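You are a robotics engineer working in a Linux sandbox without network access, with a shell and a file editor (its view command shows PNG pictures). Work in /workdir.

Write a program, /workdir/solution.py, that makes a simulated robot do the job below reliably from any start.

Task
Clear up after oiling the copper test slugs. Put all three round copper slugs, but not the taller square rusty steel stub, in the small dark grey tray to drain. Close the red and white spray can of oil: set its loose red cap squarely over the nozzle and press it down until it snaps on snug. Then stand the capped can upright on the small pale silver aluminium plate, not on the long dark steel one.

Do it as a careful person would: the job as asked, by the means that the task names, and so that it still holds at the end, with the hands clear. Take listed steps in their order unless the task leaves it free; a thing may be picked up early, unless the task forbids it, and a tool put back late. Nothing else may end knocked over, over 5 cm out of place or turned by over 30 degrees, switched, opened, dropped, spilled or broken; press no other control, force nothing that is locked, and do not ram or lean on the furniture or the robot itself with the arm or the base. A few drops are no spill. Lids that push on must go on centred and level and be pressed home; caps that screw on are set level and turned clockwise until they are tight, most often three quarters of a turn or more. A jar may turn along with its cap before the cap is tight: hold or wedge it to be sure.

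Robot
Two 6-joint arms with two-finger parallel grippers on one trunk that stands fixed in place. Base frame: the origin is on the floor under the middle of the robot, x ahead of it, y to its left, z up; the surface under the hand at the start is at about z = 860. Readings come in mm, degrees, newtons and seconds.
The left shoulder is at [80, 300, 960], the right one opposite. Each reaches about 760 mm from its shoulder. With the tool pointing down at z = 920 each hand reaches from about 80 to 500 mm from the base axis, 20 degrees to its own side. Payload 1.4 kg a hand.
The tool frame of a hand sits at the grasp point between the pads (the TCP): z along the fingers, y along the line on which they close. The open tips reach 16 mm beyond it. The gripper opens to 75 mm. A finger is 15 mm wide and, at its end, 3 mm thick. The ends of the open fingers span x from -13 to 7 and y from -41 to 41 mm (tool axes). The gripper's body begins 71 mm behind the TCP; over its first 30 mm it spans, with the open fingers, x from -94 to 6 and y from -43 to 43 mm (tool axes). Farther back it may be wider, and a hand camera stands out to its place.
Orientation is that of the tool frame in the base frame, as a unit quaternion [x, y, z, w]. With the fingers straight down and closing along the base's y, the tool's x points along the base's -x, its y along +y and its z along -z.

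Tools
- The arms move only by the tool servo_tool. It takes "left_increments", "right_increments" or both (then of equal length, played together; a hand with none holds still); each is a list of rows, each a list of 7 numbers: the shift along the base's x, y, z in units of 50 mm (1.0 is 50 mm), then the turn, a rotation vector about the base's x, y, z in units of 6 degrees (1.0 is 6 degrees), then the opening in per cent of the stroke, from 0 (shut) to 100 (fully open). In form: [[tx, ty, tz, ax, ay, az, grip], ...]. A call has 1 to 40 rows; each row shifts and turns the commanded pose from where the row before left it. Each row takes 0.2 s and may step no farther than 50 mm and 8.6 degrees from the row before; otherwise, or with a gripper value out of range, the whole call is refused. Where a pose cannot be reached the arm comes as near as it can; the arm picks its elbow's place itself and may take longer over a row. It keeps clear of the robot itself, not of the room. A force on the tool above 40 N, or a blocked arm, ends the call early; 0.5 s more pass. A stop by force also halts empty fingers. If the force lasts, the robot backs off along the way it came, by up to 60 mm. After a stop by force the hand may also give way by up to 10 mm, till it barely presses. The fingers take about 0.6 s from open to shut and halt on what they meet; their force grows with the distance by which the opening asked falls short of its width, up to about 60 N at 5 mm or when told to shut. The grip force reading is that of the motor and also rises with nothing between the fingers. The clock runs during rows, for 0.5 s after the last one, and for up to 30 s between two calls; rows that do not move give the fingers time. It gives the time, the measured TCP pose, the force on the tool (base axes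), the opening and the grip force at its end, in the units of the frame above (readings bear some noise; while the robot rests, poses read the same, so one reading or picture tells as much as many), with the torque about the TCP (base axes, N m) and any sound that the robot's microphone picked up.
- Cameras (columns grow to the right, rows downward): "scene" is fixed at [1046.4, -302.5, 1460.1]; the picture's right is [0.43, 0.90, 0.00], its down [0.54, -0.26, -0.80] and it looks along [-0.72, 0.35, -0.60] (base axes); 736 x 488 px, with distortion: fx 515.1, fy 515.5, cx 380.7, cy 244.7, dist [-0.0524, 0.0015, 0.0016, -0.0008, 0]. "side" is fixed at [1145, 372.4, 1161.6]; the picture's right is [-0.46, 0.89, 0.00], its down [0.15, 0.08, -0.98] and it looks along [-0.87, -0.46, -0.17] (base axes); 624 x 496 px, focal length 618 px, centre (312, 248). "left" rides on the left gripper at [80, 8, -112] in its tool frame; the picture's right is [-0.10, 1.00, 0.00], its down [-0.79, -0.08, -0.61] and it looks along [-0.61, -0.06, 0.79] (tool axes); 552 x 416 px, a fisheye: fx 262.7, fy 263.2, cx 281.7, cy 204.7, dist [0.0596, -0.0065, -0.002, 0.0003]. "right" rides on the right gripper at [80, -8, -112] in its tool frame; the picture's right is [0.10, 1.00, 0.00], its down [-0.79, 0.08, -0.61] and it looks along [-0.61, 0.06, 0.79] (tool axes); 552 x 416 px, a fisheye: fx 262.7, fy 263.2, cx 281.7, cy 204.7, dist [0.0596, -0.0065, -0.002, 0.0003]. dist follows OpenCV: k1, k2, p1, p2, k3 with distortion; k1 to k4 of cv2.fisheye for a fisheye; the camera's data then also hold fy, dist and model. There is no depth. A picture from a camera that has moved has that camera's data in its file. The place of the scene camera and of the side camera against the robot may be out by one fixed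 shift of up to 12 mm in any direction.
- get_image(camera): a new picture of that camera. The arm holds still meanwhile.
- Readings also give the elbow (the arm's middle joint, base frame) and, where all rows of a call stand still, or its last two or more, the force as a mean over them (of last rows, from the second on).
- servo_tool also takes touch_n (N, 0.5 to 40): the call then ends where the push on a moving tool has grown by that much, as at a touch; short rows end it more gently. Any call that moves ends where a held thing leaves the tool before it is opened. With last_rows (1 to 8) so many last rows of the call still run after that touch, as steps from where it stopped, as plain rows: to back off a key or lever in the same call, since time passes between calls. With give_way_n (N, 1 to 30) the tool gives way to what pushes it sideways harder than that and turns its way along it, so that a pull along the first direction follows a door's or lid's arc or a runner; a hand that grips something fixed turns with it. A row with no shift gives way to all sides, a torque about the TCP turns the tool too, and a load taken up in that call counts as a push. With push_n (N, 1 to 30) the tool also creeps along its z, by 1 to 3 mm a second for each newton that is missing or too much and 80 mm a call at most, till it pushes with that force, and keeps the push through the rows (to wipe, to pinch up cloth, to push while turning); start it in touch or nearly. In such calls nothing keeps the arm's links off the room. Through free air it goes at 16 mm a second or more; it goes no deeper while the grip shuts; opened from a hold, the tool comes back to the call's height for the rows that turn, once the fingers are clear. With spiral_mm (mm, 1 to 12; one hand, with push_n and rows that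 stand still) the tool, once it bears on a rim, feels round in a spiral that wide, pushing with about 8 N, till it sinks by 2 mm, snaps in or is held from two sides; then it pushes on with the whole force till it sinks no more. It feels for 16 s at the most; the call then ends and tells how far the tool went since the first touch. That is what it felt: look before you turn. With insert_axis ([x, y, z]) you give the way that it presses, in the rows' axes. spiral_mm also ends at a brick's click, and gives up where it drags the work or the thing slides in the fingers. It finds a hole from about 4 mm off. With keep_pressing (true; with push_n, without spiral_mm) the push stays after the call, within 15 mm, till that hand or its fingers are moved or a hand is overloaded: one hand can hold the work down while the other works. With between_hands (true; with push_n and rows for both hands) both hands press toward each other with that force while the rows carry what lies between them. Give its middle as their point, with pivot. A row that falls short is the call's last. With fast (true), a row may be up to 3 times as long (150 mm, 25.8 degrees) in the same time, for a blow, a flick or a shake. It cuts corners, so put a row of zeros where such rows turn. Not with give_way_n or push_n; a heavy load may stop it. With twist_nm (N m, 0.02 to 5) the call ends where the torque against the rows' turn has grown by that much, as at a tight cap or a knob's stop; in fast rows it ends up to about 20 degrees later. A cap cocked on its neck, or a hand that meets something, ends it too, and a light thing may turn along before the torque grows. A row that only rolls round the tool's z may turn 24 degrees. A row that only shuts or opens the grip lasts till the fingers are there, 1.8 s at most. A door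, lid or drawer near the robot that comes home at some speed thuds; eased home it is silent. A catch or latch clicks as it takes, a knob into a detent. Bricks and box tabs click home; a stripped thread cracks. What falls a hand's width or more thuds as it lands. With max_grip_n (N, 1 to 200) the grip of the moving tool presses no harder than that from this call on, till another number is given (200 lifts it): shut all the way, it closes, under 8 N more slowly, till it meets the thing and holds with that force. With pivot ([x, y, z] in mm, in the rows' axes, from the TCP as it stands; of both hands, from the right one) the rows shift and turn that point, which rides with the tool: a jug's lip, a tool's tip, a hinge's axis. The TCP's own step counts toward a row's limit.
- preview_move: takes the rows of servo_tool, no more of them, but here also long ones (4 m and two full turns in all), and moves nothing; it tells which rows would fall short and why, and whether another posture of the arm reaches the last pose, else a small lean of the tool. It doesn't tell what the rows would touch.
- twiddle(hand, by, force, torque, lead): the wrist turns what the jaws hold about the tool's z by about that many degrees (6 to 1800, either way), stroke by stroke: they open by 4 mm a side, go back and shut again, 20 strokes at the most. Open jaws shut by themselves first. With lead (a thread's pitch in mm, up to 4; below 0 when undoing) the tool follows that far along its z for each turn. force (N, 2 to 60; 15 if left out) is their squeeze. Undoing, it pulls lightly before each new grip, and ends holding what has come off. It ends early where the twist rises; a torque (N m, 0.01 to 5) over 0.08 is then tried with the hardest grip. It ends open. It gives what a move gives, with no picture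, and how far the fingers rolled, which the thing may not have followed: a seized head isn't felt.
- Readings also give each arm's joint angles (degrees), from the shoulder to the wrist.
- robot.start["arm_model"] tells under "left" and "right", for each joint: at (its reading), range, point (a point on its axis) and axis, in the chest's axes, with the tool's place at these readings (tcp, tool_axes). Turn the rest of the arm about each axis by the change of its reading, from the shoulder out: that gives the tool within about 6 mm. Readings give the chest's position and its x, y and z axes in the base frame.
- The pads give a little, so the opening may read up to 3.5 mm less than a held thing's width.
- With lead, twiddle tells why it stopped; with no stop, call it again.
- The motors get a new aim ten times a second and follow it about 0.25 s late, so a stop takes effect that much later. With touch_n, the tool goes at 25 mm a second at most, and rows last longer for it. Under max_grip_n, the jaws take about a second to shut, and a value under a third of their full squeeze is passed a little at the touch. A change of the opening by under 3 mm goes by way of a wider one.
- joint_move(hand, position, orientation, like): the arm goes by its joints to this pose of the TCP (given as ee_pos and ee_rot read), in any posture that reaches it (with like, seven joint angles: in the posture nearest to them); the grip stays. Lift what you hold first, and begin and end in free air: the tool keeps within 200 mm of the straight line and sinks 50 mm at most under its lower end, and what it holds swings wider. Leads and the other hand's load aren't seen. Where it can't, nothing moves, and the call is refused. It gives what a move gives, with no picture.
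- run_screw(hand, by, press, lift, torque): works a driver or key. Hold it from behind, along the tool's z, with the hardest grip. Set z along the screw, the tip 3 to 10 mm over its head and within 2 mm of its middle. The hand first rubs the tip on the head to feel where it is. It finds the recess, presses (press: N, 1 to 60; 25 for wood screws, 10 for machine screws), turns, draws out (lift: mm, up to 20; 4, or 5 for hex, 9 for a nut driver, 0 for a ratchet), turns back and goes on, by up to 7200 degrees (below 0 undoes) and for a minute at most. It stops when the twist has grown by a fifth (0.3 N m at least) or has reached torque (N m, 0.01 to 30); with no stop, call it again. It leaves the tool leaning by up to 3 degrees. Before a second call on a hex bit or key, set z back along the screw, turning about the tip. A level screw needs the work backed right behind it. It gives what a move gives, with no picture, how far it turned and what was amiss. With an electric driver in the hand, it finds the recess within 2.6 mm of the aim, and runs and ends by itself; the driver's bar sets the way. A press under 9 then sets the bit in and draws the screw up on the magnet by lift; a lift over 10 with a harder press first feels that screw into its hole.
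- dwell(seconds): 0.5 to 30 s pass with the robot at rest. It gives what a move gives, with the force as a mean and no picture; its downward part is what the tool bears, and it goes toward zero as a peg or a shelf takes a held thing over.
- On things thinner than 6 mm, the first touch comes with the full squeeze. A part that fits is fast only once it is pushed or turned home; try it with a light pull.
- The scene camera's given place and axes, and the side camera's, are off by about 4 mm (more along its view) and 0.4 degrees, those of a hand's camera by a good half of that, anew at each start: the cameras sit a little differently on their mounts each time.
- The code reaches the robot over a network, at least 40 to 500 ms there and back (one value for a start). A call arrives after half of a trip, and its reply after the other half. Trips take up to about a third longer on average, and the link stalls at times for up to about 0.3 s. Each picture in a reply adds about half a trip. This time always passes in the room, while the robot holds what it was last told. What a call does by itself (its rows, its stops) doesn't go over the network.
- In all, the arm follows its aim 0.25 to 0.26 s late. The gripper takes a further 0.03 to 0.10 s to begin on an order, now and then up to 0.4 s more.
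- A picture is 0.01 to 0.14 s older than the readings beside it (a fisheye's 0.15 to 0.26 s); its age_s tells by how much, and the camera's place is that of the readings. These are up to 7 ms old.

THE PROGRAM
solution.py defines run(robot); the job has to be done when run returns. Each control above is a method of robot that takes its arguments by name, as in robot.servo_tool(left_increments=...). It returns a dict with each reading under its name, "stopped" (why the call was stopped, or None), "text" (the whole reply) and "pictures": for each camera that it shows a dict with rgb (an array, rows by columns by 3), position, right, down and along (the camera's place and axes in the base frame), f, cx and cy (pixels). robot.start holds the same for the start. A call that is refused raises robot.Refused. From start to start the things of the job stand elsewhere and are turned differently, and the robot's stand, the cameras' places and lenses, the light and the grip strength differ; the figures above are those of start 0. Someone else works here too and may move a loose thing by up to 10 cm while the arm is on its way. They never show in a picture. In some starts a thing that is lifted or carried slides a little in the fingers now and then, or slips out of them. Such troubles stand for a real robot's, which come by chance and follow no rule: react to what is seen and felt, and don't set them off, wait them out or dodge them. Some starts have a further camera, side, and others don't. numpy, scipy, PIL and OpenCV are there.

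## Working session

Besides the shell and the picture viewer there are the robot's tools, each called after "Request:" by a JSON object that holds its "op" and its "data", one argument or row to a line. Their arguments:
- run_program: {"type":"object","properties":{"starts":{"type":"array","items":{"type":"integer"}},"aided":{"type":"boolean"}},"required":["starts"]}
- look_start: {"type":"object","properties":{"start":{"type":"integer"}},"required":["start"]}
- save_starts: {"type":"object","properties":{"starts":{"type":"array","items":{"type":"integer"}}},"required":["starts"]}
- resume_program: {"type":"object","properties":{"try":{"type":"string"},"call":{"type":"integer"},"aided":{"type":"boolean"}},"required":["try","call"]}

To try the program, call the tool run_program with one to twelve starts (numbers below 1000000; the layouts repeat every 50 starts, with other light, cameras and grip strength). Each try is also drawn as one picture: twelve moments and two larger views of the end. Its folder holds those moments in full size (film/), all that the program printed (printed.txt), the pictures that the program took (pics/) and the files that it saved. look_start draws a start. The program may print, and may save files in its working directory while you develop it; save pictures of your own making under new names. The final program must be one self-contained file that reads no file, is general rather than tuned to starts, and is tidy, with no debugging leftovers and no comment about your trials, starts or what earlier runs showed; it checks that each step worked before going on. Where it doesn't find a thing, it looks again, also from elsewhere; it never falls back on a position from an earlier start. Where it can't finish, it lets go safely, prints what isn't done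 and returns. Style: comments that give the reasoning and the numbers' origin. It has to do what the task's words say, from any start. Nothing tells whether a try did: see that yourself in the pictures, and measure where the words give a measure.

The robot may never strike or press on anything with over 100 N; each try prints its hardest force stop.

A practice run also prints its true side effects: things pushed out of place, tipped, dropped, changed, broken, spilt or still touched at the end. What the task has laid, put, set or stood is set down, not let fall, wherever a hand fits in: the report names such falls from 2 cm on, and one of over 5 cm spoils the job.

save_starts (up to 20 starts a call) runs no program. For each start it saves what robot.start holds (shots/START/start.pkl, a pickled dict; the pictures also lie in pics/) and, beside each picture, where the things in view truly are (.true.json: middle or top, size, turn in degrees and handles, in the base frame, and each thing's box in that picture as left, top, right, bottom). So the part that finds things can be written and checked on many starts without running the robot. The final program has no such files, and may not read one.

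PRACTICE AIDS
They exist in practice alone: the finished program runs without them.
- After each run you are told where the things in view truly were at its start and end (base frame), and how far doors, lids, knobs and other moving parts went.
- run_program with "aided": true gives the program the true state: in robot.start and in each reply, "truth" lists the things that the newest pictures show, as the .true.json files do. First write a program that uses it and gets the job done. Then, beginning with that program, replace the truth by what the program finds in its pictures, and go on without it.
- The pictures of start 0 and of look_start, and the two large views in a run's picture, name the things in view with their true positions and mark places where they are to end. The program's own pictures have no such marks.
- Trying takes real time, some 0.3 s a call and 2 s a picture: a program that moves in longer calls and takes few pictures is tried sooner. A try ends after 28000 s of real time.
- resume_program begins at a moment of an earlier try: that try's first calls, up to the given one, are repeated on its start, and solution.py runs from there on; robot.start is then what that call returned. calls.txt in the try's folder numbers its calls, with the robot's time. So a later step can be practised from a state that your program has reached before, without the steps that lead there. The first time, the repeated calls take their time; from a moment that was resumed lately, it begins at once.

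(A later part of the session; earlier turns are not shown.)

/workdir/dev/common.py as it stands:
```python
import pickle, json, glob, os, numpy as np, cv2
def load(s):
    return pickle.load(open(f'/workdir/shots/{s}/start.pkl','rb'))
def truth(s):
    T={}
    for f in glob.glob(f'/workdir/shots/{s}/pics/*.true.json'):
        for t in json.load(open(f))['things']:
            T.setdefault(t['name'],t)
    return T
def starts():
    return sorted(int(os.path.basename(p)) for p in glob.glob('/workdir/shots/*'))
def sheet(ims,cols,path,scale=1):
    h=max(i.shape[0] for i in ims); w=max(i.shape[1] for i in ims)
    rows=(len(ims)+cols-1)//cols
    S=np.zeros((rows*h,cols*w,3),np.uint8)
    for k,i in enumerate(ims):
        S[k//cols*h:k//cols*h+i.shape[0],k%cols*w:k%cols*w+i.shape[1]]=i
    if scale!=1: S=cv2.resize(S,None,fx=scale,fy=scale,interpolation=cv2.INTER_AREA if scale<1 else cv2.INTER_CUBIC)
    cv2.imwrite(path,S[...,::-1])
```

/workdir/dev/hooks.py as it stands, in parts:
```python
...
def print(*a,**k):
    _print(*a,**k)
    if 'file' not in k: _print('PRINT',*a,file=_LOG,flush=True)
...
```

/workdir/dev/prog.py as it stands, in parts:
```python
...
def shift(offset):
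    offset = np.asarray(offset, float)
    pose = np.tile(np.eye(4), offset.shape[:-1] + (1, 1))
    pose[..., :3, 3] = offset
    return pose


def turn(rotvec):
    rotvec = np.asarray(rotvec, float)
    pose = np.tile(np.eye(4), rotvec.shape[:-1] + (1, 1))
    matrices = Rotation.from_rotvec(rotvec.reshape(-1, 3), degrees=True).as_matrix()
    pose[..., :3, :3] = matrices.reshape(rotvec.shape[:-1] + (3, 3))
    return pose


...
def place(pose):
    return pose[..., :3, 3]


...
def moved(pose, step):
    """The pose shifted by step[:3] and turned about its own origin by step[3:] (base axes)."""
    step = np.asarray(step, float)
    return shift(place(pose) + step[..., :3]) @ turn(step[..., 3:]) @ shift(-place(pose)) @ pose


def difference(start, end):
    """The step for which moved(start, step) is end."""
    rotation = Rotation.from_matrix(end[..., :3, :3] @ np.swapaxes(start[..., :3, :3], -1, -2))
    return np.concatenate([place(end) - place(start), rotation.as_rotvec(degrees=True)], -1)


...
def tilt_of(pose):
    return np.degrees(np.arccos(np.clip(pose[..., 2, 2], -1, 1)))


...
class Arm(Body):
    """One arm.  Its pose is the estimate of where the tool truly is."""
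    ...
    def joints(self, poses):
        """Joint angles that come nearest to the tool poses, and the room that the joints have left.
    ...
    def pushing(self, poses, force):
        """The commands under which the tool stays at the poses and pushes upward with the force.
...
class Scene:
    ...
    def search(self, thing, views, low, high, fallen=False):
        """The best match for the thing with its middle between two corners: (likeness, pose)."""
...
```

Request:
{"op": "run_program", "data": {
  "starts": [152,153,156,157,158,159,160,162,164,165],
  "aided": true
}}

```text
start 152: the program ran to its end; ended at 262 s after 203 calls; force stops 0; side effects: none; picture: runs/024_start152/film.png
truly, at the start (base frame, mm): tall copper slug middle [413.0, 37.0, 889.0], turned -53.0 degrees; offcut tray middle [574.0, -92.0, 877.0], turned 85.0 degrees; medium copper slug middle [425.0, -69.0, 877.0], turned 115.0 degrees; short copper slug middle [430.0, -19.0, 875.0], turned 4.0 degrees; lid middle [440.0, 134.0, 883.0], turned -90.0 degrees; penetrating oil can middle [402.0, -171.0, 941.0], turned -164.0 degrees; aluminium coupon middle [511.0, -351.0, 862.0], turned 5.0 degrees; tool chest key middle [349.0, -290.0, 765.0], turned to 0.0 degrees (shut 0.0, open 90.0); rusty steel stub middle [546.0, 132.0, 916.0], turned -80.0 degrees; top tool chest drawer middle [524.0, -290.0, 691.0], slid to 0.0 (shut 0.0, open 380.0); second tool chest drawer middle [524.0, -290.0, 616.0], slid to 0.0 (shut 0.0, open 380.0); sanding drum middle [773.0, -205.0, 895.0], turned -8.0 degrees; third tool chest drawer middle [515.0, -290.0, 518.0], slid to 0.0 (shut 0.0, open 380.0); right-hand leather work glove middle [731.0, 98.0, 872.0];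 steel plate middle [811.0, -372.0, 861.0], turned -27.0 degrees
truly, at the end (base frame, mm): tall copper slug middle [557.0, -53.0, 893.0], turned -51.0 degrees; offcut tray middle [574.0, -92.0, 877.0], turned 85.0 degrees; medium copper slug middle [592.0, -130.0, 881.0], turned 120.0 degrees; short copper slug middle [550.0, -127.0, 879.0], turned -55.0 degrees; lid middle [511.0, -354.0, 1017.0], turned -147.0 degrees; penetrating oil can middle [511.0, -354.0, 945.0], turned 169.0 degrees; aluminium coupon middle [511.0, -351.0, 862.0], turned 5.0 degrees; rusty steel stub middle [546.0, 132.0, 916.0], turned -80.0 degrees; tool chest key middle [349.0, -290.0, 765.0], turned to 0.0 degrees (shut 0.0, open 90.0)
truly, parts that move: tool chest key turns from 0 (shut) to 90 (open) degrees: 0 at the start, 0 to 0 on the way, 0 at the end; top tool chest drawer slides from 0 (shut) to 380 (open) mm: 0 at the start, 0 to 0 on the way, 0 at the end; second tool chest drawer slides from 0 (shut) to 380 (open) mm: 0 at the start, 0 to 0 on the way, 0 at the end; third tool chest drawer slides from 0 (shut) to 380 (open) mm: 0 at the start, 0 to 0 on the way, 0 at the end; G-clamp pad slides from 0 (shut) to 70 (open) mm: 50 at the start, 50 to 50 on the way, 50 at the end
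All done.

start 153: the program ran to its end; ended at 306 s after 193 calls; force stops 0; side effects: none; picture: runs/024_start153/film.png
truly, at the start (base frame, mm): tall copper slug middle [598.0, 96.0, 889.0], turned 157.0 degrees; offcut tray middle [633.0, -49.0, 877.0], turned -119.0 degrees; medium copper slug middle [430.0, 2.0, 877.0], turned -104.0 degrees; short copper slug middle [481.0, 27.0, 875.0], turned -79.0 degrees; lid middle [490.0, 182.0, 883.0], turned -90.0 degrees; penetrating oil can middle [450.0, -131.0, 941.0], turned 16.0 degrees; aluminium coupon middle [604.0, -242.0, 862.0], turned -104.0 degrees; tool chest key middle [399.0, -240.0, 765.0], turned to 0.0 degrees (shut 0.0, open 90.0); rusty steel stub middle [596.0, 179.0, 916.0], turned -80.0 degrees; top tool chest drawer middle [574.0, -240.0, 691.0], slid to 0.0 (shut 0.0, open 380.0); second tool chest drawer middle [574.0, -240.0, 616.0], slid to 0.0 (shut 0.0, open 380.0); right-hand leather work glove middle [781.0, 148.0, 872.0]; third tool chest drawer middle [565.0, -240.0, 518.0], slid to 0.0 (shut 0.0, open 380.0); sanding drum middle [823.0, -157.0, 895.0], turned -8.0 degrees
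truly, at the end (base frame, mm): tall copper slug middle [614.0, -8.0, 893.0], turned 130.0 degrees; offcut tray middle [633.0, -49.0, 877.0], turned -119.0 degrees; medium copper slug middle [653.0, -41.0, 881.0], turned -101.0 degrees; short copper slug middle [620.0, -76.0, 879.0], turned -67.0 degrees; lid middle [602.0, -243.0, 1017.0], turned -133.0 degrees; penetrating oil can middle [602.0, -243.0, 945.0], turned -3.0 degrees; aluminium coupon middle [604.0, -242.0, 862.0], turned -104.0 degrees; rusty steel stub middle [596.0, 179.0, 916.0], turned -80.0 degrees; tool chest key middle [399.0, -240.0, 765.0], turned to 0.0 degrees (shut 0.0, open 90.0)
truly, parts that move: tool chest key turns from 0 (shut) to 90 (open) degrees: 0 at the start, 0 to 0 on the way, 0 at the end; top tool chest drawer slides from 0 (shut) to 380 (open) mm: 0 at the start, 0 to 0 on the way, 0 at the end; second tool chest drawer slides from 0 (shut) to 380 (open) mm: 0 at the start, 0 to 0 on the way, 0 at the end; third tool chest drawer slides from 0 (shut) to 380 (open) mm: 0 at the start, 0 to 0 on the way, 0 at the end; G-clamp screw turns from 0 (shut) to 12600 (open) degrees: 9000 at the start, 9000 to 9000 on the way, 9000 at the end; G-clamp pad slides from 0 (shut) to 70 (open) mm: 50 at the start, 50 to 50 on the way, 50 at the end
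All done.

start 156: the program ran to its end; ended at 260 s after 194 calls; force stops 0; side effects: none; picture: runs/024_start156/film.png
truly, at the start (base frame, mm): tall copper slug middle [458.0, -11.0, 889.0], turned 177.0 degrees; offcut tray middle [550.0, -28.0, 877.0], turned -90.0 degrees; medium copper slug middle [483.0, 89.0, 877.0], turned 20.0 degrees; short copper slug middle [422.0, 60.0, 875.0], turned 111.0 degrees; lid middle [440.0, 202.0, 883.0], turned -90.0 degrees; penetrating oil can middle [391.0, -102.0, 941.0], turned -179.0 degrees; aluminium coupon middle [537.0, -257.0, 862.0], turned -96.0 degrees; tool chest key middle [349.0, -290.0, 765.0], turned to 0.0 degrees (shut 0.0, open 90.0); rusty steel stub middle [546.0, 200.0, 916.0], turned -80.0 degrees; top tool chest drawer middle [524.0, -290.0, 691.0], slid to 0.0 (shut 0.0, open 380.0); second tool chest drawer middle [524.0, -290.0, 616.0], slid to 0.0 (shut 0.0, open 380.0); third tool chest drawer middle [515.0, -290.0, 518.0], slid to 0.0 (shut 0.0, open 380.0); right-hand leather work glove middle [731.0, 98.0, 872.0]; sanding drum middle [773.0, -137.0, 895.0], turned -8.0 degrees; steel plate middle [811.0, -304.0, 861.0], turned -27.0 degrees; sanding block middle [839.0, 360.0, 885.0], turned -25.0 degrees
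truly, at the end (base frame, mm): tall copper slug middle [522.0, 6.0, 893.0], turned 172.0 degrees; offcut tray middle [550.0, -28.0, 877.0], turned -90.0 degrees; medium copper slug middle [536.0, -66.0, 881.0], turned 36.0 degrees; short copper slug middle [558.0, -9.0, 879.0], turned 113.0 degrees; lid middle [534.0, -258.0, 1017.0], turned -151.0 degrees; penetrating oil can middle [534.0, -258.0, 945.0], turned 157.0 degrees; aluminium coupon middle [537.0, -257.0, 862.0], turned -95.0 degrees; rusty steel stub middle [546.0, 200.0, 916.0], turned -80.0 degrees; tool chest key middle [349.0, -290.0, 765.0], turned to 0.0 degrees (shut 0.0, open 90.0)
truly, parts that move: tool chest key turns from 0 (shut) to 90 (open) degrees: 0 at the start, 0 to 0 on the way, 0 at the end; top tool chest drawer slides from 0 (shut) to 380 (open) mm: 0 at the start, 0 to 0 on the way, 0 at the end; second tool chest drawer slides from 0 (shut) to 380 (open) mm: 0 at the start, 0 to 0 on the way, 0 at the end; third tool chest drawer slides from 0 (shut) to 380 (open) mm: 0 at the start, 0 to 0 on the way, 0 at the end; G-clamp pad slides from 0 (shut) to 70 (open) mm: 50 at the start, 50 to 50 on the way, 50 at the end
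Planning anew: the second small slug has been moved.
All done.

start 157: the program ran to its end; ended at 284 s after 193 calls; force stops 0; side effects: none; picture: runs/024_start157/film.png
truly, at the start (base frame, mm): tall copper slug middle [629.0, 234.0, 889.0], turned 5.0 degrees; offcut tray middle [574.0, 120.0, 877.0], turned -80.0 degrees; medium copper slug middle [441.0, 50.0, 877.0], turned -22.0 degrees; short copper slug middle [447.0, 263.0, 875.0], turned -175.0 degrees; lid middle [490.0, 339.0, 883.0], turned -90.0 degrees; penetrating oil can middle [499.0, -68.0, 941.0], turned -152.0 degrees; aluminium coupon middle [620.0, -21.0, 862.0], turned 0.0 degrees; tool chest key middle [399.0, -190.0, 765.0], turned to 0.0 degrees (shut 0.0, open 90.0); rusty steel stub middle [596.0, 337.0, 916.0], turned -80.0 degrees; top tool chest drawer middle [574.0, -190.0, 691.0], slid to 0.0 (shut 0.0, open 380.0); second tool chest drawer middle [574.0, -190.0, 616.0], slid to 0.0 (shut 0.0, open 380.0); right-hand leather work glove middle [781.0, 198.0, 872.0]; third tool chest drawer middle [565.0, -190.0, 518.0], slid to 0.0 (shut 0.0, open 380.0)
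truly, at the end (base frame, mm): tall copper slug middle [583.0, 167.0, 893.0], turned -26.0 degrees; offcut tray middle [574.0, 120.0, 877.0], turned -80.0 degrees; medium copper slug middle [564.0, 138.0, 881.0], turned -6.0 degrees; short copper slug middle [579.0, 97.0, 879.0], turned 124.0 degrees; lid middle [617.0, -21.0, 1017.0], turned -127.0 degrees; penetrating oil can middle [617.0, -21.0, 945.0], turned -141.0 degrees; aluminium coupon middle [620.0, -21.0, 862.0], turned 0.0 degrees; rusty steel stub middle [596.0, 337.0, 916.0], turned -80.0 degrees; tool chest key middle [399.0, -190.0, 765.0], turned to 0.0 degrees (shut 0.0, open 90.0)
truly, parts that move: tool chest key turns from 0 (shut) to 90 (open) degrees: 0 at the start, 0 to 0 on the way, 0 at the end; top tool chest drawer slides from 0 (shut) to 380 (open) mm: 0 at the start, 0 to 0 on the way, 0 at the end; second tool chest drawer slides from 0 (shut) to 380 (open) mm: 0 at the start, 0 to 0 on the way, 0 at the end; third tool chest drawer slides from 0 (shut) to 380 (open) mm: 0 at the start, 0 to 0 on the way, 0 at the end; G-clamp pad slides from 0 (shut) to 70 (open) mm: 50 at the start, 50 to 50 on the way, 50 at the end; G-clamp screw turns from 0 (shut) to 12600 (open) degrees: 9000 at the start, 9000 to 9000 on the way, 9000 at the end
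All done.

start 158: the program ran to its end; ended at 416 s after 225 calls; force stops 0; side effects: none; picture: runs/024_start158/film.png
truly, at the start (base frame, mm): tall copper slug middle [440.0, 124.0, 889.0], turned 2.0 degrees; offcut tray middle [597.0, 61.0, 877.0], turned 83.0 degrees; medium copper slug middle [483.0, 76.0, 877.0], turned -98.0 degrees; short copper slug middle [452.0, -23.0, 875.0], turned -71.0 degrees; lid middle [490.0, 215.0, 883.0], turned -90.0 degrees; penetrating oil can middle [449.0, -219.0, 941.0], turned 23.0 degrees; aluminium coupon middle [601.0, -192.0, 862.0], turned -133.0 degrees; tool chest key middle [399.0, -290.0, 765.0], turned to 0.0 degrees (shut 0.0, open 90.0); rusty steel stub middle [596.0, 213.0, 916.0], turned -80.0 degrees; top tool chest drawer middle [574.0, -290.0, 691.0], slid to 0.0 (shut 0.0, open 380.0); second tool chest drawer middle [574.0, -290.0, 616.0], slid to 0.0 (shut 0.0, open 380.0); right-hand leather work glove middle [781.0, 98.0, 872.0]; third tool chest drawer middle [565.0, -290.0, 518.0], slid to 0.0 (shut 0.0, open 380.0)
truly, at the end (base frame, mm): tall copper slug middle [620.0, 95.0, 893.0], turned 14.0 degrees; offcut tray middle [597.0, 61.0, 877.0], turned 83.0 degrees; medium copper slug middle [576.0, 90.0, 881.0], turned -84.0 degrees; short copper slug middle [602.0, 38.0, 879.0], turned -64.0 degrees; lid middle [597.0, -193.0, 1017.0], turned -134.0 degrees; penetrating oil can middle [597.0, -193.0, 945.0], turned 22.0 degrees; aluminium coupon middle [601.0, -192.0, 862.0], turned -133.0 degrees; rusty steel stub middle [596.0, 213.0, 916.0], turned -80.0 degrees; tool chest key middle [399.0, -290.0, 765.0], turned to 0.0 degrees (shut 0.0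, open 90.0)
truly, parts that move: tool chest key turns from 0 (shut) to 90 (open) degrees: 0 at the start, 0 to 0 on the way, 0 at the end; top tool chest drawer slides from 0 (shut) to 380 (open) mm: 0 at the start, 0 to 0 on the way, 0 at the end; second tool chest drawer slides from 0 (shut) to 380 (open) mm: 0 at the start, 0 to 0 on the way, 0 at the end; third tool chest drawer slides from 0 (shut) to 380 (open) mm: 0 at the start, 0 to 0 on the way, 0 at the end; G-clamp pad slides from 0 (shut) to 70 (open) mm: 50 at the start, 50 to 50 on the way, 50 at the end; G-clamp screw turns from 0 (shut) to 12600 (open) degrees: 9000 at the start, 9000 to 9000 on the way, 9000 at the end
All done.

start 159: the program ran to its end; ended at 391 s after 225 calls; force stops 0; side effects: none; picture: runs/024_start159/film.png
truly, at the start (base frame, mm): tall copper slug middle [588.0, 79.0, 889.0], turned 105.0 degrees; offcut tray middle [650.0, -38.0, 877.0], turned -90.0 degrees; medium copper slug middle [492.0, -68.0, 877.0], turned 180.0 degrees; short copper slug middle [540.0, 26.0, 875.0], turned -58.0 degrees; lid middle [540.0, 192.0, 883.0], turned -90.0 degrees; penetrating oil can middle [520.0, -201.0, 941.0], turned -79.0 degrees; aluminium coupon middle [650.0, -271.0, 862.0], turned -28.0 degrees; tool chest key middle [449.0, -240.0, 765.0], turned to 0.0 degrees (shut 0.0, open 90.0); rusty steel stub middle [646.0, 190.0, 916.0], turned -80.0 degrees; top tool chest drawer middle [624.0, -240.0, 691.0], slid to 0.0 (shut 0.0, open 380.0); second tool chest drawer middle [624.0, -240.0, 616.0], slid to 0.0 (shut 0.0, open 380.0); third tool chest drawer middle [615.0, -240.0, 518.0], slid to 0.0 (shut 0.0, open 380.0)
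truly, at the end (base frame, mm): tall copper slug middle [670.0, -56.0, 893.0], turned 74.0 degrees; offcut tray middle [650.0, -38.0, 877.0], turned -90.0 degrees; medium copper slug middle [637.0, -75.0, 881.0], turned 155.0 degrees; short copper slug middle [644.0, -22.0, 879.0], turned -60.0 degrees; lid middle [649.0, -274.0, 1017.0], turned -139.0 degrees; penetrating oil can middle [649.0, -274.0, 945.0], turned -89.0 degrees; aluminium coupon middle [650.0, -271.0, 862.0], turned -28.0 degrees; tool chest key middle [449.0, -240.0, 765.0], turned to 0.0 degrees (shut 0.0, open 90.0); rusty steel stub middle [646.0, 190.0, 916.0], turned -80.0 degrees
truly, parts that move: tool chest key turns from 0 (shut) to 90 (open) degrees: 0 at the start, 0 to 0 on the way, 0 at the end; top tool chest drawer slides from 0 (shut) to 380 (open) mm: 0 at the start, 0 to 0 on the way, 0 at the end; second tool chest drawer slides from 0 (shut) to 380 (open) mm: 0 at the start, 0 to 0 on the way, 0 at the end; third tool chest drawer slides from 0 (shut) to 380 (open) mm: 0 at the start, 0 to 0 on the way, 0 at the end
All done.

start 160: the program ran to its end; ended at 376 s after 201 calls; force stops 0; side effects: none; picture: runs/024_start160/film.png
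truly, at the start (base frame, mm): tall copper slug middle [486.0, 187.0, 889.0], turned -173.0 degrees; offcut tray middle [587.0, 111.0, 877.0], turned -96.0 degrees; medium copper slug middle [429.0, 131.0, 877.0], turned -157.0 degrees; short copper slug middle [496.0, -16.0, 875.0], turned 12.0 degrees; lid middle [490.0, 269.0, 883.0], turned -90.0 degrees; penetrating oil can middle [465.0, -102.0, 941.0], turned -151.0 degrees; aluminium coupon middle [619.0, -186.0, 862.0], turned 63.0 degrees; tool chest key middle [399.0, -240.0, 765.0], turned to 0.0 degrees (shut 0.0, open 90.0); rusty steel stub middle [596.0, 266.0, 916.0], turned -80.0 degrees; top tool chest drawer middle [574.0, -240.0, 691.0], slid to 0.0 (shut 0.0, open 380.0); second tool chest drawer middle [574.0, -240.0, 616.0], slid to 0.0 (shut 0.0, open 380.0); third tool chest drawer middle [565.0, -240.0, 518.0], slid to 0.0 (shut 0.0, open 380.0); right-hand leather work glove middle [781.0, 148.0, 872.0]
truly, at the end (base frame, mm): tall copper slug middle [609.0, 136.0, 893.0], turned -168.0 degrees; offcut tray middle [587.0, 111.0, 877.0], turned -96.0 degrees; medium copper slug middle [566.0, 139.0, 881.0], turned -142.0 degrees; short copper slug middle [577.0, 81.0, 879.0], turned 62.0 degrees; lid middle [620.0, -188.0, 1017.0], turned -146.0 degrees; penetrating oil can middle [620.0, -188.0, 945.0], turned -164.0 degrees; aluminium coupon middle [619.0, -186.0, 862.0], turned 64.0 degrees; rusty steel stub middle [596.0, 266.0, 916.0], turned -80.0 degrees; tool chest key middle [399.0, -240.0, 765.0], turned to 0.0 degrees (shut 0.0, open 90.0)
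truly, parts that move: tool chest key turns from 0 (shut) to 90 (open) degrees: 0 at the start, 0 to 0 on the way, 0 at the end; top tool chest drawer slides from 0 (shut) to 380 (open) mm: 0 at the start, 0 to 0 on the way, 0 at the end; second tool chest drawer slides from 0 (shut) to 380 (open) mm: 0 at the start, 0 to 0 on the way, 0 at the end; third tool chest drawer slides from 0 (shut) to 380 (open) mm: 0 at the start, 0 to 0 on the way, 0 at the end; G-clamp pad slides from 0 (shut) to 70 (open) mm: 50 at the start, 50 to 50 on the way, 50 at the end; G-clamp screw turns from 0 (shut) to 12600 (open) degrees: 9000 at the start, 9000 to 9000 on the way, 9000 at the end
All done.

start 162: the program ran to its end; ended at 330 s after 261 calls; force stops 0; side effects: none; picture: runs/024_start162/film.png
truly, at the start (base frame, mm): tall copper slug middle [462.0, 232.0, 889.0], turned -136.0 degrees; offcut tray middle [576.0, 196.0, 877.0], turned -92.0 degrees; medium copper slug middle [465.0, 55.0, 877.0], turned -153.0 degrees; short copper slug middle [453.0, 157.0, 875.0], turned 32.0 degrees; lid middle [490.0, 330.0, 883.0], turned -90.0 degrees; penetrating oil can middle [490.0, -76.0, 941.0], turned -151.0 degrees; aluminium coupon middle [609.0, -95.0, 862.0], turned 82.0 degrees; tool chest key middle [399.0, -190.0, 765.0], turned to 0.0 degrees (shut 0.0, open 90.0); top tool chest drawer middle [574.0, -190.0, 691.0], slid to 0.0 (shut 0.0, open 380.0); rusty steel stub middle [596.0, 328.0, 916.0], turned -80.0 degrees; second tool chest drawer middle [574.0, -190.0, 616.0], slid to 0.0 (shut 0.0, open 380.0); third tool chest drawer middle [565.0, -190.0, 518.0], slid to 0.0 (shut 0.0, open 380.0)
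truly, at the end (base frame, mm): tall copper slug middle [592.0, 170.0, 893.0], turned -133.0 degrees; offcut tray middle [576.0, 196.0, 877.0], turned -92.0 degrees; medium copper slug middle [551.0, 170.0, 881.0], turned -129.0 degrees; short copper slug middle [578.0, 224.0, 879.0], turned 6.0 degrees; lid middle [606.0, -94.0, 1017.0], turned -117.0 degrees; penetrating oil can middle [606.0, -94.0, 945.0], turned -148.0 degrees; aluminium coupon middle [609.0, -95.0, 862.0], turned 82.0 degrees; rusty steel stub middle [596.0, 328.0, 916.0], turned -80.0 degrees; tool chest key middle [399.0, -190.0, 765.0], turned to 0.0 degrees (shut 0.0, open 90.0)
truly, parts that move: tool chest key turns from 0 (shut) to 90 (open) degrees: 0 at the start, 0 to 0 on the way, 0 at the end; top tool chest drawer slides from 0 (shut) to 380 (open) mm: 0 at the start, 0 to 0 on the way, 0 at the end; second tool chest drawer slides from 0 (shut) to 380 (open) mm: 0 at the start, 0 to 0 on the way, 0 at the end; third tool chest drawer slides from 0 (shut) to 380 (open) mm: 0 at the start, 0 to 0 on the way, 0 at the end; G-clamp pad slides from 0 (shut) to 70 (open) mm: 50 at the start, 50 to 50 on the way, 50 at the end; G-clamp screw turns from 0 (shut) to 12600 (open) degrees: 9000 at the start, 9000 to 9000 on the way, 9000 at the end
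Planning anew: stopped in row 2 (left hand): the arm was blocked; the commanded pose is now the measured one.
All done.

start 164: the program ran to its end; ended at 290 s after 206 calls; force stops 0; side effects: none; picture: runs/024_start164/film.png
truly, at the start (base frame, mm): tall copper slug middle [504.0, 59.0, 889.0], turned 114.0 degrees; offcut tray middle [620.0, -136.0, 877.0], turned -82.0 degrees; medium copper slug middle [432.0, -14.0, 877.0], turned -133.0 degrees; short copper slug middle [506.0, -36.0, 875.0], turned 94.0 degrees; lid middle [490.0, 134.0, 883.0], turned -90.0 degrees; penetrating oil can middle [468.0, -209.0, 941.0], turned 107.0 degrees; aluminium coupon middle [573.0, -297.0, 862.0], turned -98.0 degrees; tool chest key middle [399.0, -290.0, 765.0], turned to 0.0 degrees (shut 0.0, open 90.0); rusty steel stub middle [596.0, 132.0, 916.0], turned -80.0 degrees; top tool chest drawer middle [574.0, -290.0, 691.0], slid to 0.0 (shut 0.0, open 380.0); second tool chest drawer middle [574.0, -290.0, 616.0], slid to 0.0 (shut 0.0, open 380.0); right-hand leather work glove middle [781.0, 98.0, 872.0]; third tool chest drawer middle [565.0, -290.0, 518.0], slid to 0.0 (shut 0.0, open 380.0)
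truly, at the end (base frame, mm): tall copper slug middle [632.0, -162.0, 893.0], turned 28.0 degrees; offcut tray middle [620.0, -136.0, 877.0], turned -82.0 degrees; medium copper slug middle [602.0, -132.0, 881.0], turned -170.0 degrees; short copper slug middle [625.0, -104.0, 879.0], turned 112.0 degrees; lid middle [571.0, -298.0, 1017.0], turned -134.0 degrees; penetrating oil can middle [571.0, -298.0, 945.0], turned 96.0 degrees; aluminium coupon middle [573.0, -297.0, 862.0], turned -98.0 degrees; tool chest key middle [399.0, -290.0, 765.0], turned to 0.0 degrees (shut 0.0, open 90.0); rusty steel stub middle [596.0, 132.0, 916.0], turned -80.0 degrees
truly, parts that move: tool chest key turns from 0 (shut) to 90 (open) degrees: 0 at the start, 0 to 0 on the way, 0 at the end; top tool chest drawer slides from 0 (shut) to 380 (open) mm: 0 at the start, 0 to 0 on the way, 0 at the end; second tool chest drawer slides from 0 (shut) to 380 (open) mm: 0 at the start, 0 to 0 on the way, 0 at the end; third tool chest drawer slides from 0 (shut) to 380 (open) mm: 0 at the start, 0 to 0 on the way, 0 at the end; G-clamp pad slides from 0 (shut) to 70 (open) mm: 50 at the start, 50 to 50 on the way, 50 at the end
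All done.

start 165: the program ran to its end; ended at 248 s after 194 calls; force stops 0; side effects: none; picture: runs/024_start165/film.png
truly, at the start (base frame, mm): tall copper slug middle [449.0, 173.0, 889.0], turned 162.0 degrees; offcut tray middle [615.0, 99.0, 877.0], turned 64.0 degrees; medium copper slug middle [487.0, 73.0, 877.0], turned 130.0 degrees; short copper slug middle [428.0, 104.0, 875.0], turned -90.0 degrees; lid middle [490.0, 299.0, 883.0], turned -90.0 degrees; penetrating oil can middle [490.0, -68.0, 941.0], turned 52.0 degrees; aluminium coupon middle [627.0, -161.0, 862.0], turned 106.0 degrees; tool chest key middle [399.0, -190.0, 765.0], turned to 0.0 degrees (shut 0.0, open 90.0); rusty steel stub middle [596.0, 297.0, 916.0], turned -80.0 degrees; top tool chest drawer middle [574.0, -190.0, 691.0], slid to 0.0 (shut 0.0, open 380.0); second tool chest drawer middle [574.0, -190.0, 616.0], slid to 0.0 (shut 0.0, open 380.0); right-hand leather work glove middle [781.0, 198.0, 872.0]; third tool chest drawer middle [565.0, -190.0, 518.0], slid to 0.0 (shut 0.0, open 380.0)
truly, at the end (base frame, mm): tall copper slug middle [601.0, 131.0, 893.0], turned -180.0 degrees; offcut tray middle [615.0, 99.0, 877.0], turned 64.0 degrees; medium copper slug middle [602.0, 76.0, 881.0], turned 141.0 degrees; short copper slug middle [649.0, 119.0, 879.0], turned -85.0 degrees; lid middle [624.0, -160.0, 1017.0], turned -145.0 degrees; penetrating oil can middle [624.0, -160.0, 945.0], turned 40.0 degrees; aluminium coupon middle [627.0, -161.0, 862.0], turned 106.0 degrees; rusty steel stub middle [596.0, 297.0, 916.0], turned -80.0 degrees; tool chest key middle [399.0, -190.0, 765.0], turned to 0.0 degrees (shut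 0.0, open 90.0)
truly, parts that move: tool chest key turns from 0 (shut) to 90 (open) degrees: 0 at the start, 0 to 0 on the way, 0 at the end; top tool chest drawer slides from 0 (shut) to 380 (open) mm: 0 at the start, 0 to 0 on the way, 0 at the end; second tool chest drawer slides from 0 (shut) to 380 (open) mm: 0 at the start, 0 to 0 on the way, 0 at the end; third tool chest drawer slides from 0 (shut) to 380 (open) mm: 0 at the start, 0 to 0 on the way, 0 at the end; G-clamp pad slides from 0 (shut) to 70 (open) mm: 50 at the start, 50 to 50 on the way, 50 at the end; G-clamp screw turns from 0 (shut) to 12600 (open) degrees: 9000 at the start, 9000 to 9000 on the way, 9000 at the end
All done.
```

```bash
cd /workdir/dev; grep -n -B7 -A9 "blocked" ../runs/024_start162/log.txt | cut -c1-230 | head -40
```

```text
63-      at [ 485.4   32.3 1078. ] lag [ 0.7  2.5  9.9 -0.3 -0.3  0.3] err [ 2.5 17.5 -6.9  3.1  1.3 -1.2] held [ 3.5 -0.3  4.6] tilt 0.7
64-  L26 c132 t191 can:0.67[-1,-3,0] cap*:0.68[-3,-3,2] tal:0.56 fir:0.67 sec:0.65 tra:0.63 stu:0.65 pla:0.71[0,-4,0] 0.3s
65-      at [ 489.7  -63.2 1072. ] lag [ 0.3  3.1  8.3 -0.5 -0.4  0.4] err [ 4.4 16.2 -8.1  3.5  0.7 -1.1] held [ 3.  -0.3  4.8] tilt 1.3
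66-  L27 c137 t194 can:0.67[-1,-3,0] cap*:0.68[-2,-2,2] tal:0.54 fir:0.72 sec:0.58 tra:0.64 stu:0.65 pla:0.71[0,-4,0] 0.3s
67-      at [ 490.2  -64.7 1062.1] lag [ 0.2  0.3 -1.2  0.8  0.3  0.4] err [ 4.6 16.4 -9.2  3.6  0.8 -1.2] held [ 3.1 -0.3  5. ] tilt 1.2
68-  L28 c140 t196 can:0.59[-1,-3,0] cap*:0.60[-2,-1,1] tal:0.54 fir:0.73 sec:0.58 tra:0.63 stu:0.65 pla:0.72[0,-4,0] 0.3s
69-      at [ 489.4  -65.6 1025.7] lag [-0.5 -0.8 -6.4  0.8  0.3  0.1] err [ 4.8 16.7 -9.7  3.5  0.8 -1.1] held [3.4 0.3 4.6] tilt 0.7
70:  !! c145 None stopped in row 2 (left hand): the arm was blocked; the commanded pose is now the measured one push -10.0 opening 64.5
71:PRINT Planning anew: stopped in row 2 (left hand): the arm was blocked; the commanded pose is now the measured one.
72-set_opening left 0 -> 64.5 force 49 0.0s
73-  L29 c149 t207 can:0.63 cap*:0.68[-3,-1,1] tal:0.54 fir:0.73 sec:0.58 tra:0.63 stu:0.65 pla:0.71[0,-4,0] 0.4s
74-      at [ 484.5  -61.5 1066.3] lag [-5.8  5.   1.   1.1  1.4  0. ] err [ 4.  17.2 -8.8  3.6  0.5 -1.3] held [ 3.3 -0.3  4.8] tilt 1.0
75-  L30 c153 t213 can:0.63 cap*:0.69 tal:0.64 fir:0.66 sec:0.58 tra:0.62 stu:0.67 pla:0.72[0,-3,0] 0.4s
76-      at [475.9  56.6 912.4] lag [-4.3  2.2 -1.9  0.8  1.3 -0.2] err [ 2.3 15.7 -8.1  3.3  1.2 -0.5] held [ 3.3 -0.4  4.8] tilt 1.3
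77-set_opening left 75 -> 74.9 force 0 0.0s
78-  L31 c165 t227 can:0.65 cap:0.80[-2,-1,0] tal:0.66 fir:0.64 sec:0.62 tra:0.65 stu:0.65 pla:0.71[0,-3,0] 0.4s
79-      at [466.3  64.  929.6] lag [  1.    0.3 -11.1   1.7   2.8  -0.1] err [ 1.7 15.9 -7.6  3.3  1.5 -0.6] 
80-  L32 c170 t231 can:0.63 cap:0.82 tal:0.64 fir:0.59 sec:0.74 tra:0.60 stu:0.53 pla:0.70[0,-3,0] 1.0s
```

```bash
cd /workdir/dev; python s.py 024 700 | grep start162; cat > t_snap.py <<'E'
import glob,pickle,numpy as np,sys
from prog import *
for d in sorted(glob.glob('/workdir/runs/01[5-9]*')+glob.glob('/workdir/runs/02[014-9]*')):
    try: start,calls=pickle.load(open(d+'/calls.pkl','rb'))
    except Exception: continue
    rd=lambda g,h: shift(g[h+'_ee_pos'])@turn(Rotation.from_quat(g[h+'_ee_rot']).as_rotvec(degrees=True))
    cmd={h:rd(start,h) for h in('left','right')}
    for i,(k,a,g) in enumerate(calls):
        if k!='servo': continue
        (n,rows),=a.items(); h=n.split('_')[0]
        for r in rows: cmd[h]=moved(cmd[h],np.r_[np.array(r[:3])*50,np.array(r[3:6])*6])
        sn='snap' in str(g.get('heard')); bl='blocked' in str(g['stopped'])
        if sn or bl:
            s=difference(rd(g,h),cmd[h]); print(d[14:],i+1,h[0],'snap'*sn,'BLOCK'*bl,'%.0fmm %.0fdeg'%(norm(s[:3]),norm(s[3:])),np.round(g[h+'_ee_pos']).astype(int).tolist(),'lean %.0f'%(180-tilt_of(rd(g,h))),'F%.0f'%g[h+'_force'][2])
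        if g['stopped']: cmd[h]=rd(g,h)
E
python t_snap.py > /tmp/snap.txt; grep BLOCK /tmp/snap.txt; echo; grep -v BLOCK /tmp/snap.txt | awk '{print $3,$5,$6,$7,$8,$11,$12}' | sort -k1,1 -k2,2n | awk 'NR%3==0'
```

```text
024_start162 L2<fir l30 s33>; L8<sec l30 s32>; L14<tal l38 s33>; L20<cap l50 s18>; L25 cap*:0.70[-3,0,1]>>9; !! c145 None stopped in row 2 (left hand): the arm was blocked; the commanded pose is now the measured one push -10.0 opening 64.5; L28 PLANNING ANEW: STOPPED IN ROW 2 (LEFT HAND): THE ARM WAS BLOCKED; THE COMMANDED POSE IS NO; L33<cap r38 s18>; !! c203 snap None push -10.0 opening 63.8; L41<can l70 s29>; L53 ALL DONE. | grasp dz 5.6 0.8 1. 4.7 -6.4 8.5 -8.2
016_start32 97 r  BLOCK 54mm 8deg [479, 208, 941] lean 68 F-0
016_start32 99 r  BLOCK 58mm 9deg [479, 208, 941] lean 68 F-1
016_start32 101 r  BLOCK 58mm 9deg [479, 208, 941] lean 68 F-1
016_start32 106 r  BLOCK 89mm 14deg [457, 181, 944] lean 61 F-1
016_start32 108 r  BLOCK 56mm 9deg [458, 183, 941] lean 61 F-0
016_start32 109 r  BLOCK 2mm 0deg [457, 183, 939] lean 61 F-0
016_start32 110 r  BLOCK 53mm 8deg [457, 183, 939] lean 61 F-1
016_start32 115 r  BLOCK 90mm 14deg [457, 180, 940] lean 62 F-2
016_start32 117 r  BLOCK 53mm 8deg [459, 182, 940] lean 62 F-1
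016_start32 122 r  BLOCK 86mm 13deg [462, 186, 943] lean 63 F-2
016_start32 123 r  BLOCK 5mm 1deg [460, 185, 939] lean 62 F-1
016_start32 124 r  BLOCK 53mm 9deg [460, 185, 939] lean 62 F-1
016_start32 126 r  BLOCK 54mm 9deg [460, 185, 939] lean 62 F-1
016_start32 128 r  BLOCK 53mm 8deg [460, 185, 939] lean 62 F-0
016_start32 133 r  BLOCK 91mm 15deg [457, 178, 939] lean 60 F-2
016_start32 135 r  BLOCK 52mm 8deg [458, 180, 939] lean 60 F-1
016_start32 137 r  BLOCK 52mm 8deg [460, 182, 938] lean 60 F-2
016_start32 139 r  BLOCK 53mm 8deg [461, 183, 937] lean 60 F-0
016_start32 141 r  BLOCK 53mm 8deg [462, 184, 937] lean 61 F-2
016_start32 143 r  BLOCK 53mm 8deg [462, 185, 936] lean 61 F-1
016_start32 145 r  BLOCK 53mm 8deg [463, 185, 936] lean 61 F0
016_start32 147 r  BLOCK 53mm 8deg [464, 186, 936] lean 61 F1
016_start32 152 r  BLOCK 90mm 15deg [458, 179, 938] lean 59 F-3
016_start32 154 r  BLOCK 52mm 8deg [460, 181, 936] lean 59 F-2
016_start32 156 r  BLOCK 52mm 8deg [461, 183, 936] lean 59 F-2
016_start32 161 r  BLOCK 87mm 13deg [463, 184, 939] lean 60 F-2
016_start32 163 r  BLOCK 54mm 9deg [465, 185, 936] lean 59 F-2
016_start32 165 r  BLOCK 52mm 8deg [466, 187, 936] lean 59 F-1
016_start32 167 r  BLOCK 53mm 8deg [467, 188, 935] lean 60 F0
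016_start32 172 r  BLOCK 81mm 12deg [466, 187, 943] lean 59 F-2
019_start68 143 l snap BLOCK 130mm 24deg [485, -87, 1036] lean 56 F2
024_start162 145 l  BLOCK 117mm 22deg [486, -84, 1033] lean 57 F0

l 68mm 12deg [488, -64, 51 F5
l 83mm 15deg [443, -101, 51 F10
l 92mm 18deg [382, -113, 50 F8
l 97mm 18deg [479, -43, 50 F14
l 103mm 19deg [476, -80, 54 F10
r 54mm 11deg [461, -97, 29 F12
r 69mm 15deg [451, -173, 42 F10
r 71mm 14deg [494, -76, 38 F11
r 75mm 16deg [508, -283, 36 F13
r 78mm 16deg [522, -200, 43 F10
r 84mm 17deg [485, -278, 41 F13
r 85mm 18deg [472, -103, 42 F14
r 94mm 18deg [539, -99, 51 F10
r 99mm 20deg [456, -125, 51 F13
r 109mm 21deg [539, -99, 51 F12
```

```bash
cd /workdir/dev; cat > t_snap2.py <<'E'
import re,numpy as np,pickle,glob
from common import *
from prog import *
class R: start=load(0)
arms={'l':Arm(R,'left'),'r':Arm(R,'right')}; out=[]
for l in open('/tmp/snap.txt'):
    w=l.split()
    if w[0]=='016_start32': continue
    start,calls=pickle.load(open('/workdir/runs/%s/calls.pkl'%w[0],'rb')); i=int(w[1])-1; h={'l':'left','r':'right'}[w[2]]
    j=i
    while calls[j][0]=='servo': j-=1
    g=calls[j][2]; P=shift(g[h+'_ee_pos'])@turn(Rotation.from_quat(g[h+'_ee_rot']).as_rotvec(degrees=True)); P=shift(-14*Z)@P
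    a=arms[w[2]]; lag=norm(place(a.pushing(P,-12))-place(P)); ang=a.joints(P)[0]
    out.append((lag,w[0],w[2],i-j,'BLOCK' in l,re.search(r'(\d+)mm',l).group(1),ang.round(0).tolist()))
out.sort()
for o in out[-14:]+out[::8]: print('%.0f'%o[0],*o[1:])
E
python t_snap2.py
```

```text
Traceback (most recent call last):
  File "/workdir/dev/t_snap2.py", line 12, in <module>
    g=calls[j][2]; P=shift(g[h+'_ee_pos'])@turn(Rotation.from_quat(g[h+'_ee_rot']).as_rotvec(degrees=True)); P=shift(-14*Z)@P
                           ~^^^^^^^^^^^^^
KeyError: 'left_ee_pos'
```

```bash
cd /workdir/dev; sed -i "s/    g=calls\[j\]\[2\]; P=/    n=i-j\n    while calls[j][0]!='servo': j-=1\n    g=calls[j][2]; P=/; s/w\[2\],i-j,/w[2],n,/" t_snap2.py; python t_snap2.py
```

```text
96 020_start104 r 6 False 106 [-1.0, 15.0, 77.0, 37.0, 2.0, 0.0]
97 024_start156 l 5 False 92 [-51.0, 22.0, 66.0, 42.0, 2.0, 1.0]
98 016_start27 l 5 False 94 [-45.0, 31.0, 55.0, 46.0, 3.0, 3.0]
99 018_start66 r 5 False 94 [23.0, 20.0, 70.0, 38.0, 2.0, -1.0]
100 020_start66 r 6 False 109 [23.0, 20.0, 71.0, 37.0, 2.0, -2.0]
102 019_start67 l 5 False 97 [-39.0, 26.0, 63.0, 40.0, -1.0, -2.0]
103 016_start37 l 4 False 83 [-46.0, 28.0, 59.0, 41.0, 3.0, -1.0]
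103 024_start165 l 3 False 68 [-40.0, 31.0, 57.0, 42.0, 2.0, 4.0]
107 024_start160 l 5 False 102 [-46.0, 32.0, 53.0, 43.0, -4.0, -1.0]
109 015_start18 l 5 False 103 [-43.0, 28.0, 58.0, 39.0, -2.0, -2.0]
110 024_start157 l 5 False 104 [-40.0, 30.0, 57.0, 38.0, 1.0, -2.0]
110 021_start54 l 4 False 89 [-33.0, 38.0, 46.0, 44.0, -4.0, -3.0]
111 019_start68 l 6 True 130 [-42.0, 30.0, 58.0, 38.0, -1.0, -1.0]
111 024_start162 l 5 True 117 [-42.0, 29.0, 61.0, 35.0, -1.0, -4.0]
51 024_start158 r 6 False 57 [10.0, 12.0, 71.0, 68.0, -4.0, -0.0]
67 018_start80 r 6 False 75 [1.0, 17.0, 69.0, 59.0, -4.0, -1.0]
76 024_start164 r 5 False 73 [12.0, 4.0, 88.0, 45.0, -0.0, 1.0]
80 016_start31 l 5 False 76 [-44.0, 24.0, 58.0, 57.0, 1.0, 0.0]
93 024_start153 r 6 False 101 [25.0, -3.0, 96.0, 33.0, 2.0, -0.0]
103 024_start165 l 3 False 68 [-40.0, 31.0, 57.0, 42.0, 2.0, 4.0]
```

```bash
cd /workdir/dev; cat t_plan.py; grep -n "sag_left\|HARDEST_PUSH\|most_sag\|MOST_SAG" src/*
```

```text
import sys,time
from common import *
import prog; from prog import *
from t_detect import NAMES,Fake
def setup(s):
    """s>=1000: layout s%1000 with one thing moved by up to 100 mm"""
    job=Job(Fake(load(s%1000))); sc=job.scene; T=truth(s%1000)
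    for t in sc.things:
        n=NAMES.get(t.name) or ('medium copper slug' if 'first' in t.name else 'short copper slug')
        sc.put(t,shift([*T[n]['centre'][:2],860])@about(Z,T[n].get('yaw') or 0),1)
    for a in sc.arms: a.pose=a.reading=a.rest
    sc.edge=sc.cap.middle[0]-78; job.planner.mark_ground(); job.note=''
    if s>=1000:
        rng=np.random.default_rng(s); edge=sc.edge; t=[*sc.slugs,sc.cap,sc.can][rng.integers(5)]
        for _ in range(200):
            p=place(t.pose)+about(Z,rng.uniform(0,360))[:3,0]*rng.uniform(40,100)
            if job.planner.room_for(t,p[None])[0]>15 and p[0]>edge+t.shape.radius+10 and not sc.tray.covers(p,0): t.pose=shift(p); job.note='[%s->%d,%d]'%(t.name[:3],p[0],p[1]); break
    return job
def sim(s,job=None):
    job=job or setup(s); sc=job.scene; pl=job.planner; out=[job.note]; t0=time.time(); worst=99; hi=0
    def trav(a,g):
        nonlocal worst
        if g is a.rest and pl.route(a,a.pose,g,a.opening).cost>=BLOCKED: out.append('retrace %.0f'%trav(a,a.came_from)[0])
        a.came_from=a.pose
        c,w,gp=pl.route(a,a.pose,g,a.opening,a.held,a.held and a.held.local); m=gp.min() if c<BLOCKED else -50; worst=min(worst,m); h=max(p[2,3] for p in w)-min(g[2,3],a.pose[2,3]); a.pose=a.reading=g; return m,h
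    for k in range(12):
        st=job.steps_left()
        if not st: break
        things,fg=st[0].things,st[0].find_goals
        mv=pl.next_move(things,fg)
        if mv is None: out.append('IMPOSSIBLE '+things[0].name); worst=-99; break
        a,t=mv.arm,mv.thing; relay=mv.find_goals!=fg
        for o in sc.arms:
            if o is not a and o.pose is not o.rest: trav(o,o.rest)
        a.reply=dict(a.reply); a.reply[a.name+'_opening']=jaw_opening(mv.width,7)
        r1=trav(a,approach(mv.grasp,t)); g1=min(pl.room(a,mv.grasp[None],a.opening,t)[0],a.slack(mv.grasp))
        a.pose=mv.grasp; a.reply[a.name+"_opening"]=mv.width-1; sc.attach(t,a); a.release=jaw_opening(mv.width,RELEASE_SPARE); a.pose=a.reading=a.aim=shift(25*Z)@a.pose
        G=mv.find_goals(t); pose=pl.placing(a,G,0)
        if pose is None: out.append('NOPLACE'); worst=-99; break
        r2=trav(a,offset(pose,G.hover)); a.reply[a.name+'_opening']=jaw_opening(mv.width,RELEASE_SPARE); a.pose=a.reading=pose; g2=min(pl.room(a,pose[None],a.opening,t,G.support)[0],a.slack(pose))
        if t is sc.cap and not relay: sc.things.remove(t); sc.can.shape=CAPPED_CAN; a.held=None
        else: sc.detach(a)
        a.pose=a.reading=approach(pose,t); worst=min(worst,g1,g2)
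        out.append('%s%s:%s%d s%.0f g%.0f/%.0f r%.0f/%.0f^%.0f'%(t.name[:3],'~' if relay else '',a.name[0],180-tilt_of(mv.grasp)+.5,mv.score,g1,g2,r1[0],r2[0],r2[1]))
    for o in sc.arms:
        if o.pose is not o.rest: trav(o,o.rest)
    return s,worst,out,time.time()-t0
if __name__=='__main__':
    from multiprocessing import Pool
    R=Pool(2).map(sim,eval(sys.argv[1]),1)
    for s,w,out,t in R:
        if w<float(sys.argv[2]): print(s,'%.0f'%w,'|'.join(out),'%.0fs'%t)
    print(np.sort([r[1] for r in R]).round(),np.mean([len(r[2])-1 for r in R]),np.mean([r[3] for r in R]))
src/2_arm.py:15:MOST_SAG = 90.0
src/2_arm.py:67:        self.most_sag = MOST_SAG
src/2_arm.py:118:    def sag_left(self, poses, weight):
src/2_arm.py:121:        return self.most_sag - norm(place(commands) - place(poses), axis=-1)
src/2_arm.py:196:                    self.most_sag -= 10  # so that the next plan spares this arm
src/5_planner.py:16:HARDEST_PUSH = 20.0  # the cap snaps at about 12 N; at 24 N the arm lags so far that it stops
src/5_planner.py:117:        gaps = np.minimum.reduce([arm.slack(above), arm.sag_left(above, thing.shape.weight),
src/5_planner.py:178:                     [0, 0, CAN.height - CAP_SEAT + 14], can, HARDEST_PUSH)
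src/6_job.py:126:        if min(arm.slack(grasp()), arm.sag_left(grasp(), thing.shape.weight)) < -2:
src/6_job.py:194:                for push in np.arange(6, HARDEST_PUSH + 1, 2):
```

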